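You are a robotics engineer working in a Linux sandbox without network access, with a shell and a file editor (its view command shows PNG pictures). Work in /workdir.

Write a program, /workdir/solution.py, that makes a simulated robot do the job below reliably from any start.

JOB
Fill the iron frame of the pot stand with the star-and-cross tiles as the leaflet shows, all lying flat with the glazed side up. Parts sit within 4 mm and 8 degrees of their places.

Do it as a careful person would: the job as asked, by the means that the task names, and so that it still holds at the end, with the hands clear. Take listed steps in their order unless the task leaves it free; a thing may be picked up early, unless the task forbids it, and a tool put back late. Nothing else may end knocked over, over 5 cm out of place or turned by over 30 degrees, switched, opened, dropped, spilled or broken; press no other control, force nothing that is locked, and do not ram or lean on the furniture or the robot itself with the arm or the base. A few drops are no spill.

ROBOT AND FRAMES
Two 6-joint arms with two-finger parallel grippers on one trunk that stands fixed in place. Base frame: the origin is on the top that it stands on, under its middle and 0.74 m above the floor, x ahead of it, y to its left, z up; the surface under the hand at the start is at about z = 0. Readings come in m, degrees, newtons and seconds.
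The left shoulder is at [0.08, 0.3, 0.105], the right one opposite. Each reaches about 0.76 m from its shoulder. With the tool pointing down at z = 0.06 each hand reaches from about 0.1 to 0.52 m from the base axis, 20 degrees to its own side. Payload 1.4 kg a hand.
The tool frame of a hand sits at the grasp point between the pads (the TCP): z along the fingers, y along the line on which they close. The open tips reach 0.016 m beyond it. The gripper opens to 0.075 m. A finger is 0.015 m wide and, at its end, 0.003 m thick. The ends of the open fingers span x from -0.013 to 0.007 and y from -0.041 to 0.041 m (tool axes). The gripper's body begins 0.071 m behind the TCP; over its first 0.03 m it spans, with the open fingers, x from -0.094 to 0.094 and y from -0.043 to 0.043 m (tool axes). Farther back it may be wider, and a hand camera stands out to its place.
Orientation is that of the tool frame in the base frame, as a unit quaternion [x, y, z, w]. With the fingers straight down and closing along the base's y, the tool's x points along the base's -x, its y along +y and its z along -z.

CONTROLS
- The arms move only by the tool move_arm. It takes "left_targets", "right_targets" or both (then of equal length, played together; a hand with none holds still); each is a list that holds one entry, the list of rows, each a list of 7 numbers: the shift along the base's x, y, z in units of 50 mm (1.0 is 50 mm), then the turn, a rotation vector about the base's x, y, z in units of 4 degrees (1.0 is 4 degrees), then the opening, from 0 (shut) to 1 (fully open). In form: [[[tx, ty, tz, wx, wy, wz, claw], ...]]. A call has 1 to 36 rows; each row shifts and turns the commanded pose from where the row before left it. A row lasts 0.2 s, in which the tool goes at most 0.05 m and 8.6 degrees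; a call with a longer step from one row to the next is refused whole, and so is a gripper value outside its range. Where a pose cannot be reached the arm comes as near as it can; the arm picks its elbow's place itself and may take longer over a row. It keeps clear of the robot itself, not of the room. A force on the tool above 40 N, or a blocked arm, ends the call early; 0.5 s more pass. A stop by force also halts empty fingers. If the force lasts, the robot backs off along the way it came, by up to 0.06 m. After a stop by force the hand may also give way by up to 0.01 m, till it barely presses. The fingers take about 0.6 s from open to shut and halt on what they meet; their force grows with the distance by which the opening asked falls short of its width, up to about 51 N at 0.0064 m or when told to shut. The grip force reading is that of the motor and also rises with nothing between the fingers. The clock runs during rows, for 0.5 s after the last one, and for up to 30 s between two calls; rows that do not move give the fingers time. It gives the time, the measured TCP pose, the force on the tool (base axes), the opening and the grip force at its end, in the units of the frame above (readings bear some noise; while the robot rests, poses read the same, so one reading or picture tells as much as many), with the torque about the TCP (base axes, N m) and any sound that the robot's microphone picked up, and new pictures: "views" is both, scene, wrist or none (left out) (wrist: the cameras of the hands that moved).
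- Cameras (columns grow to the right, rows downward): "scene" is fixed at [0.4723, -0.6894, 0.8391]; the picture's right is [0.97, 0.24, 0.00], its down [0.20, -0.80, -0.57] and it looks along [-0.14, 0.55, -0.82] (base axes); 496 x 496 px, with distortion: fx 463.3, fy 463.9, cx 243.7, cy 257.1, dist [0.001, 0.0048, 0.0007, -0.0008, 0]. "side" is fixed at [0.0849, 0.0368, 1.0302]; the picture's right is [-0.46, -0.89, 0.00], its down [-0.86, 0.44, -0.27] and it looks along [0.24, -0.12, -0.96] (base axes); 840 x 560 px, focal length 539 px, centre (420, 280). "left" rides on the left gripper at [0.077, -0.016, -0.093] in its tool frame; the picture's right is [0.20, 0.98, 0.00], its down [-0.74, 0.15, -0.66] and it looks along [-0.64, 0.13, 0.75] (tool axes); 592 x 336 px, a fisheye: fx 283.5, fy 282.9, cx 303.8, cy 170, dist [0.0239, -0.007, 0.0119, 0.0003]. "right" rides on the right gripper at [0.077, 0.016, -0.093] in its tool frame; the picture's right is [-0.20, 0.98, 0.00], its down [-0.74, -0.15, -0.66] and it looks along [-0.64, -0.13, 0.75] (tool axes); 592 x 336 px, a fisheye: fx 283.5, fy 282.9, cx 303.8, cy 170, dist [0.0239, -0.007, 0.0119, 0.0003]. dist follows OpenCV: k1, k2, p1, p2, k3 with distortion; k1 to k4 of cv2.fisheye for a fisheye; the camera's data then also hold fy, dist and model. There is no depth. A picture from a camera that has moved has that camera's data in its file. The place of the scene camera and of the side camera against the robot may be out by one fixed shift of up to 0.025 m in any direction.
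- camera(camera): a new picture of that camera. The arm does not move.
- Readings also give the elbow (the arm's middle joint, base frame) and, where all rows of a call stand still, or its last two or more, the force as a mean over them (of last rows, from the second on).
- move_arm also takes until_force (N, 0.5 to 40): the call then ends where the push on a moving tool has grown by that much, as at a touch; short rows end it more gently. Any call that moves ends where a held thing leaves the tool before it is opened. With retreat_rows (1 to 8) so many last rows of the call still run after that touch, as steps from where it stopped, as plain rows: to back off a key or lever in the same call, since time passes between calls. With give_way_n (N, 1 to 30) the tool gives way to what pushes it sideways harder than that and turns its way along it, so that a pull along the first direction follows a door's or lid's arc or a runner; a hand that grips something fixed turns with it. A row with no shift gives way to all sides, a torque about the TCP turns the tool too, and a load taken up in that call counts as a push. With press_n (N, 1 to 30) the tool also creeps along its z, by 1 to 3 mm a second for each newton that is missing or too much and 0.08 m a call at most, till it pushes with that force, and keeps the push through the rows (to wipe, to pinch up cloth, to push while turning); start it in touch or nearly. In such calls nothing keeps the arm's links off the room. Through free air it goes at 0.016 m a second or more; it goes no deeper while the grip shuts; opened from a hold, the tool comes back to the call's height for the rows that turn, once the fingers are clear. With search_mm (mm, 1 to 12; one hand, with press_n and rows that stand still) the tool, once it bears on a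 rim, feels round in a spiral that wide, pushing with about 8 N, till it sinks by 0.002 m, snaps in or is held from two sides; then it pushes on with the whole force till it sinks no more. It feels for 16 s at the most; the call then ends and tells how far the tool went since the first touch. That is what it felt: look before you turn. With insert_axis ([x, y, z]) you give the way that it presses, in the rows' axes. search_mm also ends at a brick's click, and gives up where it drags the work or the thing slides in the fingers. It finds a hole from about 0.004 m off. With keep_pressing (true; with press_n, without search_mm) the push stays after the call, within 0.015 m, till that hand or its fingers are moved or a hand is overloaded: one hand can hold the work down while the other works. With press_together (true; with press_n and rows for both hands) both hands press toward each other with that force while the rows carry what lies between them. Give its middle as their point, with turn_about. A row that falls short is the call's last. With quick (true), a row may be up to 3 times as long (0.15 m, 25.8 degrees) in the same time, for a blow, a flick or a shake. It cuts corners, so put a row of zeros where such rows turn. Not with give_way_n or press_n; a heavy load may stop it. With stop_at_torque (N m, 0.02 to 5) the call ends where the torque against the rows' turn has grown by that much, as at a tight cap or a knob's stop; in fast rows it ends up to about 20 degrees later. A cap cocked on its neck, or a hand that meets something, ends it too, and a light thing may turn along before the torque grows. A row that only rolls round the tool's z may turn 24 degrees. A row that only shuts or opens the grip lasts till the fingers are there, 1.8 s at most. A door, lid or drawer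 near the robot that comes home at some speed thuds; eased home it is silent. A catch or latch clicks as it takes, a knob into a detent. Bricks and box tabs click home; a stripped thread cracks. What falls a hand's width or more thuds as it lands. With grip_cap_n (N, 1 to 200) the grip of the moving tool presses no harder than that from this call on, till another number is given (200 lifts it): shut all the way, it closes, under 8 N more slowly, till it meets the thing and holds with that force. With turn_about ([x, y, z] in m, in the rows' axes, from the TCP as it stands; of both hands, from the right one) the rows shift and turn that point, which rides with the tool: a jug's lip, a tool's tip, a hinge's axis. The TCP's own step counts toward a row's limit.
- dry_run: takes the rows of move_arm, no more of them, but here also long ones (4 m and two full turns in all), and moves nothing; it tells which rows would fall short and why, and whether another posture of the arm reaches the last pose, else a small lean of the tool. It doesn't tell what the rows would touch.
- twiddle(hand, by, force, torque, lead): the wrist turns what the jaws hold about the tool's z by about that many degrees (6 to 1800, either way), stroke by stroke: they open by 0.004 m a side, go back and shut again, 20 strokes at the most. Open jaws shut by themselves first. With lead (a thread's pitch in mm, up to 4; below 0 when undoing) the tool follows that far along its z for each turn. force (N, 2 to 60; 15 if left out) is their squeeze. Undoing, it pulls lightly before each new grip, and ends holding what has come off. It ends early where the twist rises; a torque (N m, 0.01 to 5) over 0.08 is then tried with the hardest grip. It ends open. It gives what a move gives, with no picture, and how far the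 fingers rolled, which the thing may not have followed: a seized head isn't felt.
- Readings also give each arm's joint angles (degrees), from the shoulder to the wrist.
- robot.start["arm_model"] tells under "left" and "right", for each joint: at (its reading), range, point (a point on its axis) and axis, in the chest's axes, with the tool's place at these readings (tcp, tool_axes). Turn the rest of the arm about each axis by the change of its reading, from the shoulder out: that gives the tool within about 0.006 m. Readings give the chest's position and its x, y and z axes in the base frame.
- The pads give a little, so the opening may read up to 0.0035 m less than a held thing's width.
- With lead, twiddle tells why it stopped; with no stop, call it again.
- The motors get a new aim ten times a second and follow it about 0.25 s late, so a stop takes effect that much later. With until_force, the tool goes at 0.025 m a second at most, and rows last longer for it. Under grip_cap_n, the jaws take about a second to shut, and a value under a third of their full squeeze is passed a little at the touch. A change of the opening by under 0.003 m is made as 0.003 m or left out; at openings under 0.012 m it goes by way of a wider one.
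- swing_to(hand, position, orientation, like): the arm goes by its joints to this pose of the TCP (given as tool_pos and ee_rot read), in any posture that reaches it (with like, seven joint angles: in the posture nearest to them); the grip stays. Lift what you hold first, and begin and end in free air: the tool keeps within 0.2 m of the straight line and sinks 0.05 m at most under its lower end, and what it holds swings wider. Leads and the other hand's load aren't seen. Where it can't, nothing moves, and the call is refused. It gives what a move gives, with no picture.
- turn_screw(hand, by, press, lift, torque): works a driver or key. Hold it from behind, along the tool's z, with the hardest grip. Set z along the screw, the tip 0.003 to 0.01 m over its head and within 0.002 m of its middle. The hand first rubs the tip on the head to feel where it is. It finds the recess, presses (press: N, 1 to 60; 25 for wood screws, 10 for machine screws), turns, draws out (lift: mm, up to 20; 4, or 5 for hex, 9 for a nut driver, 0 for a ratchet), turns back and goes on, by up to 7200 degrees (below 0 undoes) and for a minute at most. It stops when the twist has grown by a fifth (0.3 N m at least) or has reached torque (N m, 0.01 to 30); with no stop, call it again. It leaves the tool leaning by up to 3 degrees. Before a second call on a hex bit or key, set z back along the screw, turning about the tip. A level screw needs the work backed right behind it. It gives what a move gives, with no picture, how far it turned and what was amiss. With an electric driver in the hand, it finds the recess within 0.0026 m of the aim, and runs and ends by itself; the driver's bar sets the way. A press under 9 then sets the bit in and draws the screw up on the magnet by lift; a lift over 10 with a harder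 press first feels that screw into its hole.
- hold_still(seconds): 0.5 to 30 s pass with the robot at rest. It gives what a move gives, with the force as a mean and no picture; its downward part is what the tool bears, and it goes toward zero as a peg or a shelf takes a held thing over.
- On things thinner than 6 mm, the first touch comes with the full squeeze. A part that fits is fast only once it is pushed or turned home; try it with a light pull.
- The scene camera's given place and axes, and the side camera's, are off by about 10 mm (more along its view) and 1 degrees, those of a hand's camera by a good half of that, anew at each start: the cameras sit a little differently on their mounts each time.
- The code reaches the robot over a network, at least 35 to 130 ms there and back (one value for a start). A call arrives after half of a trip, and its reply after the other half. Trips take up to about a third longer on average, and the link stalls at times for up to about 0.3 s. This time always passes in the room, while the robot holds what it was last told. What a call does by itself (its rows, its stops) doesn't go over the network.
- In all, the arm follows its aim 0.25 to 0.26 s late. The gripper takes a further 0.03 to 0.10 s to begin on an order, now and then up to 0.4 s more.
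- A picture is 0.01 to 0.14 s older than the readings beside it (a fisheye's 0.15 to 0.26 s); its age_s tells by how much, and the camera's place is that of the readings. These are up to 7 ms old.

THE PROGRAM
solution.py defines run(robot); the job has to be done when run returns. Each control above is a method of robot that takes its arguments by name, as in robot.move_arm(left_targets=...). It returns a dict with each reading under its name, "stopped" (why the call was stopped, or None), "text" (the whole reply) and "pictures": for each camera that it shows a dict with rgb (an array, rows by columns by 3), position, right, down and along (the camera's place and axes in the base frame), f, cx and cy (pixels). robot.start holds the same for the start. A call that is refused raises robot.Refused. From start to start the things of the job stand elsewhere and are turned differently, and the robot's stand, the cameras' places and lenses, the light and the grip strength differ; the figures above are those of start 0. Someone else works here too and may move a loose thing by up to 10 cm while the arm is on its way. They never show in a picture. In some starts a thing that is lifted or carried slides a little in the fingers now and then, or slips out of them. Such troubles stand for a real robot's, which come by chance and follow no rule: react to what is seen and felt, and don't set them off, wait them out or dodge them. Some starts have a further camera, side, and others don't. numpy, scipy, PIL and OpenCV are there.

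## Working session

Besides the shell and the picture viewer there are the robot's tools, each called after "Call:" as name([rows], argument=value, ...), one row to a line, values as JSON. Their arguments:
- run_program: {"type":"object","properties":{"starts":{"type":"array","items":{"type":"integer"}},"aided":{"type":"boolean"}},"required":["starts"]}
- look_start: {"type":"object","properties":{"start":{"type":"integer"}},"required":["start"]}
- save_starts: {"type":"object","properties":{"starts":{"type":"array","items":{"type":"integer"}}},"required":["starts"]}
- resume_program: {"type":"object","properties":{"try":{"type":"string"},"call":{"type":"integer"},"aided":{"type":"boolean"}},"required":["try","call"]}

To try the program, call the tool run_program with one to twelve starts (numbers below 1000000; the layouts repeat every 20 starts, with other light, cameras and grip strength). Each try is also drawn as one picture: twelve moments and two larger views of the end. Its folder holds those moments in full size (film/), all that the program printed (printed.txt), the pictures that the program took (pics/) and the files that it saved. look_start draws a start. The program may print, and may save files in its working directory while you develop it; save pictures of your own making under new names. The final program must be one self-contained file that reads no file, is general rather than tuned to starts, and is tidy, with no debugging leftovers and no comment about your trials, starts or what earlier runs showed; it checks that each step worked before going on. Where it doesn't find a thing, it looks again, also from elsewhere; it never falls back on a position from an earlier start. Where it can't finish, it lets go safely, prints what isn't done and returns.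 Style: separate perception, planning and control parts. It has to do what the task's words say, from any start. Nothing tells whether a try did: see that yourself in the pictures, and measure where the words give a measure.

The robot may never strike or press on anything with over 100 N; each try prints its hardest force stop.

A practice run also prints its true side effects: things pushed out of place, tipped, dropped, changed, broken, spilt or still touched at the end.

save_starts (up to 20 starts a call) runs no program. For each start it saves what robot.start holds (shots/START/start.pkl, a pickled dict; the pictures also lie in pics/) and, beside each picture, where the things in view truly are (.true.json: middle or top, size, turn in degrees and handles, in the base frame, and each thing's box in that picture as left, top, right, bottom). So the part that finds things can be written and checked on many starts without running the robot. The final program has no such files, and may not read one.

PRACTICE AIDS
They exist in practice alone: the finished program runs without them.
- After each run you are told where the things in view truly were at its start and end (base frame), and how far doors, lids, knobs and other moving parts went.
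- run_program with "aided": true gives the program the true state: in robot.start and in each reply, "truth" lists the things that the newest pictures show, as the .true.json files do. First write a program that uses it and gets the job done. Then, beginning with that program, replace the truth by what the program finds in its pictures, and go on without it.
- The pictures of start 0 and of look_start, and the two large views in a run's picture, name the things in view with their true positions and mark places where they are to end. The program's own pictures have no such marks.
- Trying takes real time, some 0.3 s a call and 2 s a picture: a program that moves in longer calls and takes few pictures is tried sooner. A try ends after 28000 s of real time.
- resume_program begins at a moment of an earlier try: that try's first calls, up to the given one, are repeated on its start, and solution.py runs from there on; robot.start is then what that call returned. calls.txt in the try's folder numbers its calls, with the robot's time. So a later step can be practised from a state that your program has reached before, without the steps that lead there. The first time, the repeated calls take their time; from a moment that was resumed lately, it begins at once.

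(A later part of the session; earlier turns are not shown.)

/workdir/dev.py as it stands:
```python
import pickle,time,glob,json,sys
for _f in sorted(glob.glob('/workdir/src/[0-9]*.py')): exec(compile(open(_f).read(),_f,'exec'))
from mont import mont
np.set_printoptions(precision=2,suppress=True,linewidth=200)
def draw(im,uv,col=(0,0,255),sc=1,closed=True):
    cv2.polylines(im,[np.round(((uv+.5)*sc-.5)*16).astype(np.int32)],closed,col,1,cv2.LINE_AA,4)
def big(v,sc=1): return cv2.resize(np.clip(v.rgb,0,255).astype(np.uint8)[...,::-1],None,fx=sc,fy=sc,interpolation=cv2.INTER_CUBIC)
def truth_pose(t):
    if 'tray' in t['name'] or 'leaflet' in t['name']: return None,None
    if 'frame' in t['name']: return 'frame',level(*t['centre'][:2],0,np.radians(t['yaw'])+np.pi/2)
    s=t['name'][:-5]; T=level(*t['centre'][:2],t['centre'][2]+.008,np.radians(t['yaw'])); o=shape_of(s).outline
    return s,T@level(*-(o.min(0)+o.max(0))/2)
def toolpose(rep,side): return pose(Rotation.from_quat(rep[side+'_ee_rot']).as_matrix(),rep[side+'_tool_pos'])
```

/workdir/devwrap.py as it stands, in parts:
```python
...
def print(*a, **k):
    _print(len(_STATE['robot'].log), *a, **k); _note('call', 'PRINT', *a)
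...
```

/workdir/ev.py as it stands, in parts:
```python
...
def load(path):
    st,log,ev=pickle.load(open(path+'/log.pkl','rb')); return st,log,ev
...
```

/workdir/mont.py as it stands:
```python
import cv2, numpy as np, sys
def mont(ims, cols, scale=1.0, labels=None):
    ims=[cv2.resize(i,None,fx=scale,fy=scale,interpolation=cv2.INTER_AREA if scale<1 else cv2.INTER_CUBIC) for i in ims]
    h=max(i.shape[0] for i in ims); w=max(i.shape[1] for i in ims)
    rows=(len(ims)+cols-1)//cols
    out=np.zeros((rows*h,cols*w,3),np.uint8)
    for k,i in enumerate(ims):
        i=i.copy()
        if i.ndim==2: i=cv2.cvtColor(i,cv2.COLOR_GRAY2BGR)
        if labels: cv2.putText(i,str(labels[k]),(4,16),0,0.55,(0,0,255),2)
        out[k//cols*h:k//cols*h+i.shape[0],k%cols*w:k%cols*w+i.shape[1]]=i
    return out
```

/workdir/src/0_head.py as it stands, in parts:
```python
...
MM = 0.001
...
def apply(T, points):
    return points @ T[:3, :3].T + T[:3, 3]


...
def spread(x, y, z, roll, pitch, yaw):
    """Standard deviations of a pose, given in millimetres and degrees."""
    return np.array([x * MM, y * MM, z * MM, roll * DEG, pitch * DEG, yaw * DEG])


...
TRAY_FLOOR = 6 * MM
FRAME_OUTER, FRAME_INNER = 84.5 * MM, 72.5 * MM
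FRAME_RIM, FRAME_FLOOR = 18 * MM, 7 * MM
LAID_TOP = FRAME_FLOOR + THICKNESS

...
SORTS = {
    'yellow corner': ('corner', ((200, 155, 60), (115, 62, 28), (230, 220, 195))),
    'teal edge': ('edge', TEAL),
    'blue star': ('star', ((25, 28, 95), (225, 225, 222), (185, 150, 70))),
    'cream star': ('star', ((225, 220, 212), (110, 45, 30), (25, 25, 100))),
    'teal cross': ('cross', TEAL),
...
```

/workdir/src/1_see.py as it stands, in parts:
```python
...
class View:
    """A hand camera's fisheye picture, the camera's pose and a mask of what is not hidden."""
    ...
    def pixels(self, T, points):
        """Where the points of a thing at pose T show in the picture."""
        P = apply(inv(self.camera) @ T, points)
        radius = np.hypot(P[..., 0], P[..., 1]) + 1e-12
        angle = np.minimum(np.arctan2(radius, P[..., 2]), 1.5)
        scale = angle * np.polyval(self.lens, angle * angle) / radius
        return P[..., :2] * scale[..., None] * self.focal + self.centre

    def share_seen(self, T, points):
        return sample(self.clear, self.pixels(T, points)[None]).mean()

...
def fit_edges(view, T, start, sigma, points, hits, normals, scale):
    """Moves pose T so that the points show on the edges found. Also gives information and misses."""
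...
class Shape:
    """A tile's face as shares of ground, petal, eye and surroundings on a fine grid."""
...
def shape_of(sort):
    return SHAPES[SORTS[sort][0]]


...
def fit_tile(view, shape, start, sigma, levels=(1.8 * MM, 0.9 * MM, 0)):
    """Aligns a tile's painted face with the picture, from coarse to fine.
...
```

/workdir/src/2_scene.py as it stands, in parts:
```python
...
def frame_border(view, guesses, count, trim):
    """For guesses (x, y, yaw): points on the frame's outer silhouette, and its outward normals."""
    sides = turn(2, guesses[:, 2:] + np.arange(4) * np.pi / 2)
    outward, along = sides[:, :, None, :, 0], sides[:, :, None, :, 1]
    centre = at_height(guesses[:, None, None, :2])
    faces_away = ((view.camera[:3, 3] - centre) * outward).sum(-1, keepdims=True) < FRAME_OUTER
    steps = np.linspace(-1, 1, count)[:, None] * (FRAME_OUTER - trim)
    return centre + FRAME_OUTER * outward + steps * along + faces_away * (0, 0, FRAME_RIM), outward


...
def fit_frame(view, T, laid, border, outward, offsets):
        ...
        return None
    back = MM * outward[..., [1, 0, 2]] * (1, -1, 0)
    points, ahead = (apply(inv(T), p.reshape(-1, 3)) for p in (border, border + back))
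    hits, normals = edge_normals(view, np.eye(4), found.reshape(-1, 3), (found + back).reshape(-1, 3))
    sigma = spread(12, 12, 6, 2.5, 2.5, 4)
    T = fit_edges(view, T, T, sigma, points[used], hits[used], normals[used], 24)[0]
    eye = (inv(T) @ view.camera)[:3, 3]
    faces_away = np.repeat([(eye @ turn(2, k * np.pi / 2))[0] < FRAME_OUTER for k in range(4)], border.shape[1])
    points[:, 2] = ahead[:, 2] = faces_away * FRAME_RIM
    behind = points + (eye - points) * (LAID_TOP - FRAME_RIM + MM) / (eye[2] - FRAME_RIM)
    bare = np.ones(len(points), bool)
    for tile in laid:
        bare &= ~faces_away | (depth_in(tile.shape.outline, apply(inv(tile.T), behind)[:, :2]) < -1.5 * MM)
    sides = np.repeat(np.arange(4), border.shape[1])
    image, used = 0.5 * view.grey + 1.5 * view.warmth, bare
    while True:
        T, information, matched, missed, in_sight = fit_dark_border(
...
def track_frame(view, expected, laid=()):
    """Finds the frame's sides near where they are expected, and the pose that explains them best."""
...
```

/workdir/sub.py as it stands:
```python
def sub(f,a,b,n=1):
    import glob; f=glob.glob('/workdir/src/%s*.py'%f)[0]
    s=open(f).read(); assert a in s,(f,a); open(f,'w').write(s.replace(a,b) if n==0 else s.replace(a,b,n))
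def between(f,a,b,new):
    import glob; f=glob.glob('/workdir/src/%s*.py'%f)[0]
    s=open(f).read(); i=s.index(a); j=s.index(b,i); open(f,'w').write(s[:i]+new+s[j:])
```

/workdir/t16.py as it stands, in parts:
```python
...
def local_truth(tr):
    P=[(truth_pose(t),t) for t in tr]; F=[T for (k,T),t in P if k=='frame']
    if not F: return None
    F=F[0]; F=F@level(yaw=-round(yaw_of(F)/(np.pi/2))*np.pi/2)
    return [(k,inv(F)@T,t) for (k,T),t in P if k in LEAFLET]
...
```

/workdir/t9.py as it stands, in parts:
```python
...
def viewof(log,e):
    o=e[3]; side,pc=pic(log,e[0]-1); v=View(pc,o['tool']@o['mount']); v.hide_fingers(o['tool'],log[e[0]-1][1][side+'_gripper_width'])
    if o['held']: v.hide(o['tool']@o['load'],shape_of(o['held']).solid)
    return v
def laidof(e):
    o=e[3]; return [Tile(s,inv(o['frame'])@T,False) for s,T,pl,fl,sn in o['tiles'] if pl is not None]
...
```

View /workdir/v/a.png

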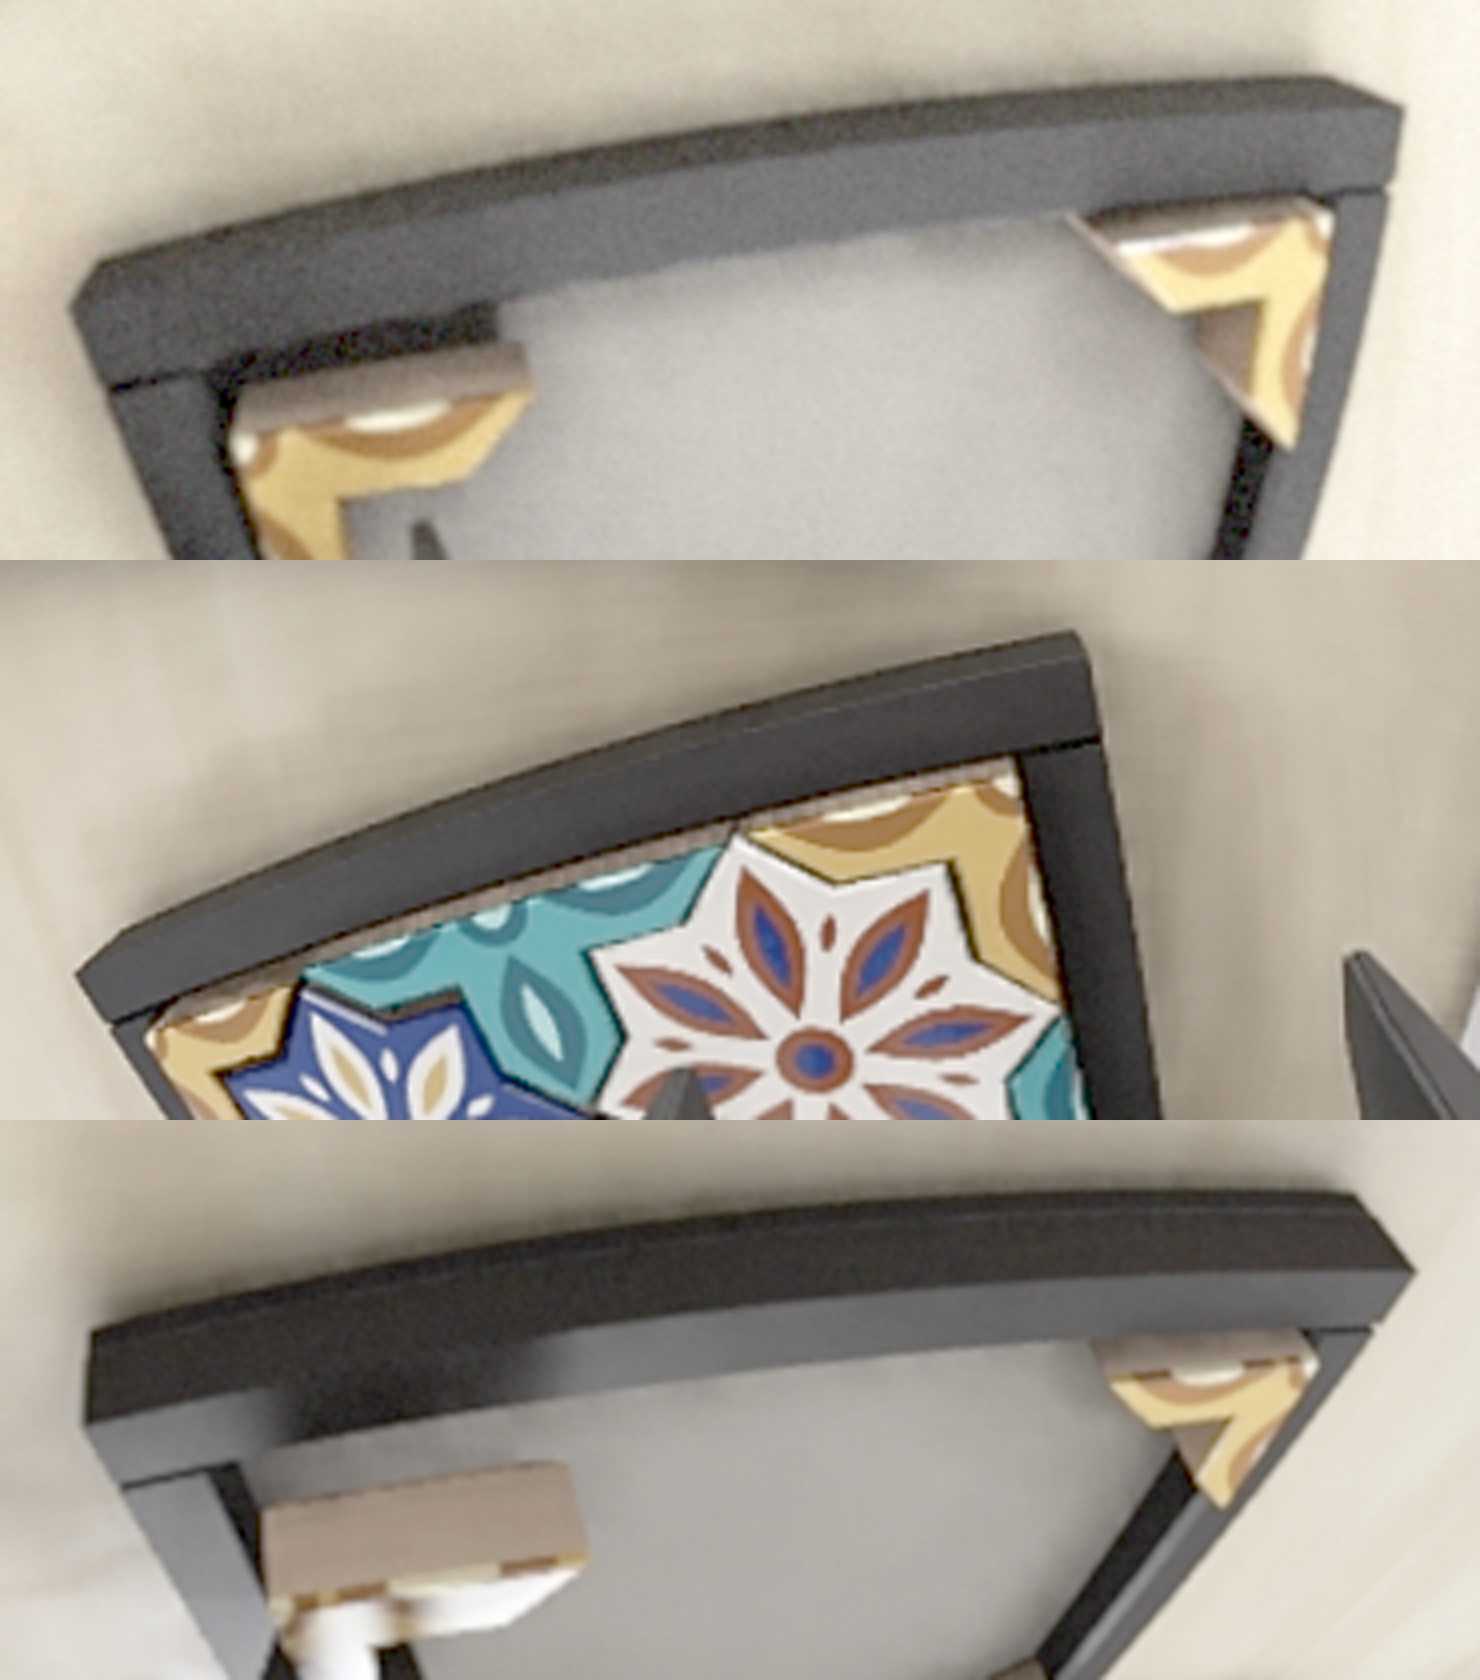

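```bash
cd /workdir && cat > t21.py <<'E'
from t16 import *
import dev
from scipy.optimize import least_squares
_e=dev.fit_edges; last={}
def spy2(view,T,start,sigma,points,hits,normals,scale):
    out=_e(view,T,start,sigma,points,hits,normals,scale); last[id(out[0])]=(points,hits,normals,out[2],out[0]); return out
dev.fit_edges=spy2
rows=[]
for p in sorted(glob.glob('runs/00[789]*')):
    st,log,ev=load(p); lastpos=None
    for e in ev:
        if e[2]!='obs': continue
        o=e[3]; fr=[s for s in o['seen'] if s[0]=='frame']
        if not fr or not log[e[0]-1][1].get('truth'): continue
        if lastpos is not None and norm(lastpos-o['tool'][:3,3])<.012: continue
        lt=local_truth(log[e[0]-1][1]['truth'])
        if not lt: continue
        pairs=[]
        for s,T,q,sn,held in o['seen']:
            if s=='frame' or held or sn<.8 or q<.88: continue
            sh=shape_of(s); m=apply(inv(fr[0][1])@T,sh.middle)
            c=[apply(A,sh.middle) for k,A,t in lt if k==s and t['tilt']==0]
            if not c: continue
            c=min(c,key=lambda c:norm(c-m))
            if norm(c-m)>.008 or abs(c[2]-LAID_TOP)>.0006 or np.abs(c[:2]).max()>.08: continue
            pairs.append((s,apply(T,sh.middle),c))
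        if len(pairs)<4: continue
        lastpos=o['tool'][:3,3]
        v=viewof(log,e); last.clear(); f=track_frame(v,o['frame'],laidof(e))
        if not f: continue
        pts,hits,nrm,miss,_=last[id(f.T)]; k=np.abs(miss)<.8
        # tile middles as pixels; the raw sightings share the frame sighting's camera
        cam=v.camera; S=f.T@inv(fr[0][1])
        px=v.pixels(S,np.array([a for s,a,c in pairs])); zs=[(s,(apply(inv(fr[0][1]),a)[2]-LAID_TOP)) for s,a,c in pairs]
        rows.append(dict(p=p,i=e[0],pts=pts[k],hits=hits[k],nrm=nrm[k],T=inv(cam)@f.T,px=px,c=np.array([c for s,a,c in pairs]),sorts=[s for s,a,c in pairs],
            P=apply(inv(cam)@S,np.array([a for s,a,c in pairs])),focal=v.focal,centre=v.centre,lens=v.lens,lev=inv(cam)@o['frame']))
pickle.dump(rows,open('v/rows21.pkl','wb')); print(len(rows))
E
python t21.py; cat > t22.py <<'E'
from dev import *
rows=pickle.load(open('v/rows21.pkl','rb'))
def ev(foot,bias,rim=0,outer=0,show=False):
    out=[]
    for r in rows:
        v=View.__new__(View); v.focal,v.centre,v.lens,v.camera=r['focal'],r['centre'],r['lens'],np.eye(4)
        pts=r['pts'].copy(); low=pts[:,2]<.005; pts[low,2]+=foot*MM; pts[~low,2]+=rim*MM; pts[:,:2]*=1+outer/84.5
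        T=fit_edges(v,r['T'],r['lev'],spread(12,12,6,2.5,2.5,4),pts,r['hits']+bias*r['nrm'],r['nrm'],1)[0]
        eye=inv(T)[:3,3]; P=apply(inv(T),r['P']); ray=P-eye; d=eye+ray*((LAID_TOP-eye[2])/ray[:,2])[:,None]-r['c']
        fw=inv(T)[:2,2]; fw=-eye[:2]/norm(eye[:2]); c=r['c'][:,:2]
        for s,dd,pp,cc in zip(r['sorts'],d,P,c): out.append((low.any(),['corner','edge','star','cross'].index(shape_of(s).name),dd[:2]@fw*1e3,dd[:2]@[-fw[1],fw[0]]*1e3,(pp[2]-LAID_TOP)*1e3,dd[:2]@cc/(norm(cc)+1e-3)*1e3))
    A=np.array(out,float); o=A[:,0]>0
    print('foot',foot,'bias',bias,'rim',rim,'outer',outer,'rms %.3f'%np.sqrt((A[:,2:4]**2).mean()),'fw out/in %.2f %.2f'%(A[o,2].mean(),A[~o,2].mean()),'radial %.2f %.2f'%(A[o,5].mean(),A[~o,5].mean()),'z',[np.array([A[(A[:,1]==t)&k,4].mean() for k in (o,~o)]) for t in range(3)])
for a in ((0,0),(2,0),(4,0),(0,.3),(0,-.3),(0,0,1),(0,0,-1),(0,0,0,.5),(0,0,0,-.5)): ev(*a)
E
python t22.py
```

```text
180
foot 0 bias 0 rim 0 outer 0 rms 0.814 fw out/in -0.35 0.32 radial 0.60 0.39 z [array([-0.37, -0.37]), array([-0.34, -0.21]), array([1.92, 1.52])]
foot 2 bias 0 rim 0 outer 0 rms 0.699 fw out/in 0.09 0.32 radial 0.41 0.39 z [array([-0.46, -0.37]), array([-0.4 , -0.21]), array([1.84, 1.52])]
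foot 4 bias 0 rim 0 outer 0 rms 0.741 fw out/in 0.53 0.32 radial 0.22 0.39 z [array([-0.55, -0.37]), array([-0.47, -0.21]), array([1.75, 1.52])]
foot 0 bias 0.3 rim 0 outer 0 rms 0.772 fw out/in -0.46 0.20 radial 0.39 0.19 z [array([-0.82, -0.74]), array([-0.79, -0.56]), array([1.46, 1.17])]
foot 0 bias -0.3 rim 0 outer 0 rms 0.903 fw out/in -0.25 0.43 radial 0.81 0.59 z [array([ 0.08, -0.  ]), array([0.1 , 0.14]), array([2.37, 1.87])]
foot 0 bias 0 rim 1 outer 0 rms 1.178 fw out/in 0.38 1.08 radial 0.95 1.03 z [array([0.66, 0.61]), array([0.66, 0.78]), array([2.92, 2.51])]
foot 0 bias 0 rim -1 outer 0 rms 0.934 fw out/in -1.08 -0.45 radial 0.24 -0.26 z [array([-1.39, -1.36]), array([-1.34, -1.19]), array([0.93, 0.53])]
foot 0 bias 0 rim 0 outer 0.5 rms 0.985 fw out/in -0.42 0.45 radial 0.98 0.78 z [array([0.42, 0.4 ]), array([0.42, 0.57]), array([2.66, 2.29])]
foot 0 bias 0 rim 0 outer -0.5 rms 0.732 fw out/in -0.29 0.18 radial 0.21 -0.01 z [array([-1.16, -1.15]), array([-1.11, -0.99]), array([1.17, 0.74])]
```

```bash
cd /workdir && sed -i '$d' t22.py && cat >> t22.py <<'E'
for a in ((2,.3),(2,.6),(3,.3),(3,.6),(2,.3,0,-.25),(2,0,0,-.5),(2,0,-.3,-.25),(2.5,.3,-.3,0),(2,.3,-.3,-.2),(3,.3,-.5,0)): ev(*a)
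E
python t22.py
```

```text
foot 2 bias 0.3 rim 0 outer 0 rms 0.633 fw out/in -0.02 0.20 radial 0.20 0.19 z [array([-0.91, -0.74]), array([-0.85, -0.56]), array([1.38, 1.17])]
foot 2 bias 0.6 rim 0 outer 0 rms 0.626 fw out/in -0.14 0.08 radial -0.00 -0.01 z [array([-1.37, -1.11]), array([-1.3, -0.9]), array([0.91, 0.82])]
foot 3 bias 0.3 rim 0 outer 0 rms 0.625 fw out/in 0.20 0.20 radial 0.11 0.19 z [array([-0.96, -0.74]), array([-0.88, -0.56]), array([1.34, 1.17])]
foot 3 bias 0.6 rim 0 outer 0 rms 0.607 fw out/in 0.08 0.08 radial -0.09 -0.01 z [array([-1.41, -1.11]), array([-1.33, -0.9 ]), array([0.87, 0.82])]
foot 2 bias 0.3 rim 0 outer -0.25 rms 0.614 fw out/in 0.01 0.13 radial 0.01 -0.01 z [array([-1.31, -1.13]), array([-1.23, -0.95]), array([1.  , 0.78])]
foot 2 bias 0 rim 0 outer -0.5 rms 0.625 fw out/in 0.16 0.18 radial 0.02 -0.01 z [array([-1.25, -1.15]), array([-1.17, -0.99]), array([1.09, 0.74])]
foot 2 bias 0 rim -0.3 outer -0.25 rms 0.613 fw out/in -0.09 0.02 radial 0.11 -0.00 z [array([-1.16, -1.06]), array([-1.08, -0.89]), array([1.17, 0.83])]
foot 2.5 bias 0.3 rim -0.3 outer 0 rms 0.605 fw out/in -0.13 -0.03 radial 0.05 -0.01 z [array([-1.24, -1.04]), array([-1.17, -0.85]), array([1.06, 0.87])]
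foot 2 bias 0.3 rim -0.3 outer -0.2 rms 0.630 fw out/in -0.22 -0.08 radial -0.06 -0.17 z [array([-1.54, -1.35]), array([-1.46, -1.16]), array([0.77, 0.56])]
foot 3 bias 0.3 rim -0.5 outer 0 rms 0.618 fw out/in -0.17 -0.18 radial -0.07 -0.14 z [array([-1.47, -1.24]), array([-1.39, -1.05]), array([0.83, 0.68])]
```

```bash
cd /workdir && python - <<'E'
from sub import *
sub('0',"FRAME_OUTER, FRAME_INNER = 84.5 * MM, 72.5 * MM\nFRAME_RIM, FRAME_FLOOR = 18 * MM, 7 * MM\n","FRAME_OUTER, FRAME_INNER = 84.1 * MM, 72.5 * MM\nFRAME_RIM, FRAME_FLOOR = 18 * MM, 7 * MM\nFRAME_FOOT = 2.2 * MM       # the height at which the wall's lower edge shows\n")
sub('2',"steps * along + faces_away * (0, 0, FRAME_RIM), outward","steps * along + np.where(faces_away, FRAME_RIM, FRAME_FOOT) * (0, 0, 1), outward")
sub('2',"ahead[:, 2] = faces_away * FRAME_RIM","ahead[:, 2] = np.where(faces_away, FRAME_RIM, FRAME_FOOT)")
E
cat > t23.py <<'E'
from t16 import *
import dev
D=[]
for p in sorted(glob.glob('runs/00[789]*')):
    st,log,ev=load(p); lastpos=None; n=0
    for e in ev:
        if e[2]!='obs': continue
        o=e[3]
        if not any(s[0]=='frame' and s[3]>.45 for s in o['seen']): continue
        if lastpos is not None and norm(lastpos-o['tool'][:3,3])<.04: continue
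        ts=[(s,T) for s,T,pl,fl,sn in o['tiles'] if pl is not None and sn and fl]
        if len(ts)<3: continue
        lastpos=o['tool'][:3,3]; v=viewof(log,e); f=track_frame(v,o['frame'],laidof(e))
        if not f: continue
        v.camera=inv(f.T)@v.camera; ts=[(s,inv(o['frame'])@T) for s,T in ts]
        ts=[(s,T) for s,T in ts if v.share_seen(T,shape_of(s).face)>.85 and norm(T[:3,3]-v.camera[:3,3])<.17]
        v.grey=v.warmth=None; v.rgb=v.rgb.astype(np.uint8); v.clear=v.clear.astype(np.uint8)
        if ts: D.append((v,ts))
pickle.dump([(v.__dict__,ts) for v,ts in D],open('v/d23.pkl','wb')); print(len(D),sum(len(t) for v,t in D))
E
python t23.py; cat > t24.py <<'E'
from dev import *
import dev
D=pickle.load(open('v/d23.pkl','rb'))[::2]
_p,_o=dev.painting_of,dev.outline_of
def run(ps=1,inset=0,wid=0,names=('corner','edge','star')):
    dev.painting_of=lambda s,p:tuple(x+wid*MM for x in _p(s,p/ps)); J=dev.JOINT; dev.JOINT=J+inset*MM
    S={n:Shape(n) for n in names}; dev.JOINT=J; R={}
    for d,ts in D:
        v=View.__new__(View); v.__dict__=dict(d); v.rgb=v.rgb.astype(np.float32); v.clear=v.clear.astype(np.float32)
        for s,T in ts:
            n=SORTS[s][0]
            if n in S:
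                f=fit_tile(v,S[n],T,spread(4,4,6,4,4,5),(0.9*MM,0))
                if f: R.setdefault(s,[]).append(((apply(f.T,S[n].middle)[2]-LAID_TOP)*1e3,f.quality))
    print(ps,inset,wid,' | '.join('%s %d z %.2f sd %.2f q %.3f'%(s[:8],len(r),np.median(np.array(r)[:,0]),np.array(r)[:,0].std(),np.median(np.array(r)[:,1])) for s,r in R.items()))
for a in ((1,0,0),(1.01,0,0),(.99,0,0),(1,.2,0),(1,-.2,0),(1,0,.15),(1,0,-.15)): run(*a)
E
python t24.py
```

```text
130 232
1 0 0 yellow c 60 z -1.00 sd 1.38 q 0.942 | teal edg 39 z -0.87 sd 0.51 q 0.924 | blue sta 13 z 0.99 sd 0.50 q 0.963 | cream st 5 z -0.37 sd 0.27 q 0.955
1.01 0 0 yellow c 60 z -1.39 sd 1.28 q 0.942 | teal edg 39 z -1.62 sd 0.47 q 0.923 | blue sta 13 z -0.28 sd 0.29 q 0.968 | cream st 5 z -1.18 sd 0.30 q 0.961
0.99 0 0 yellow c 60 z -0.64 sd 1.54 q 0.939 | teal edg 39 z -0.05 sd 0.59 q 0.923 | blue sta 13 z 2.34 sd 0.75 q 0.960 | cream st 5 z 0.67 sd 0.29 q 0.945
1 0.2 0 yellow c 60 z -0.12 sd 1.41 q 0.939 | teal edg 39 z -0.45 sd 0.43 q 0.944 | blue sta 13 z 1.02 sd 0.43 q 0.966 | cream st 5 z -0.01 sd 0.21 q 0.959
1 -0.2 0 yellow c 60 z -2.33 sd 1.44 q 0.928 | teal edg 39 z -1.35 sd 0.58 q 0.924 | blue sta 13 z 0.97 sd 0.57 q 0.960 | cream st 5 z -0.55 sd 0.30 q 0.947
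1 0 0.15 yellow c 60 z -0.39 sd 1.37 q 0.941 | teal edg 39 z -1.15 sd 0.43 q 0.914 | blue sta 13 z 0.17 sd 0.43 q 0.957 | cream st 5 z -1.09 sd 0.30 q 0.939
1 0 -0.15 yellow c 60 z -1.78 sd 1.40 q 0.938 | teal edg 39 z -0.47 sd 0.80 q 0.919 | blue sta 13 z 2.10 sd 0.77 q 0.959 | cream st 5 z 0.40 sd 0.21 q 0.957
```

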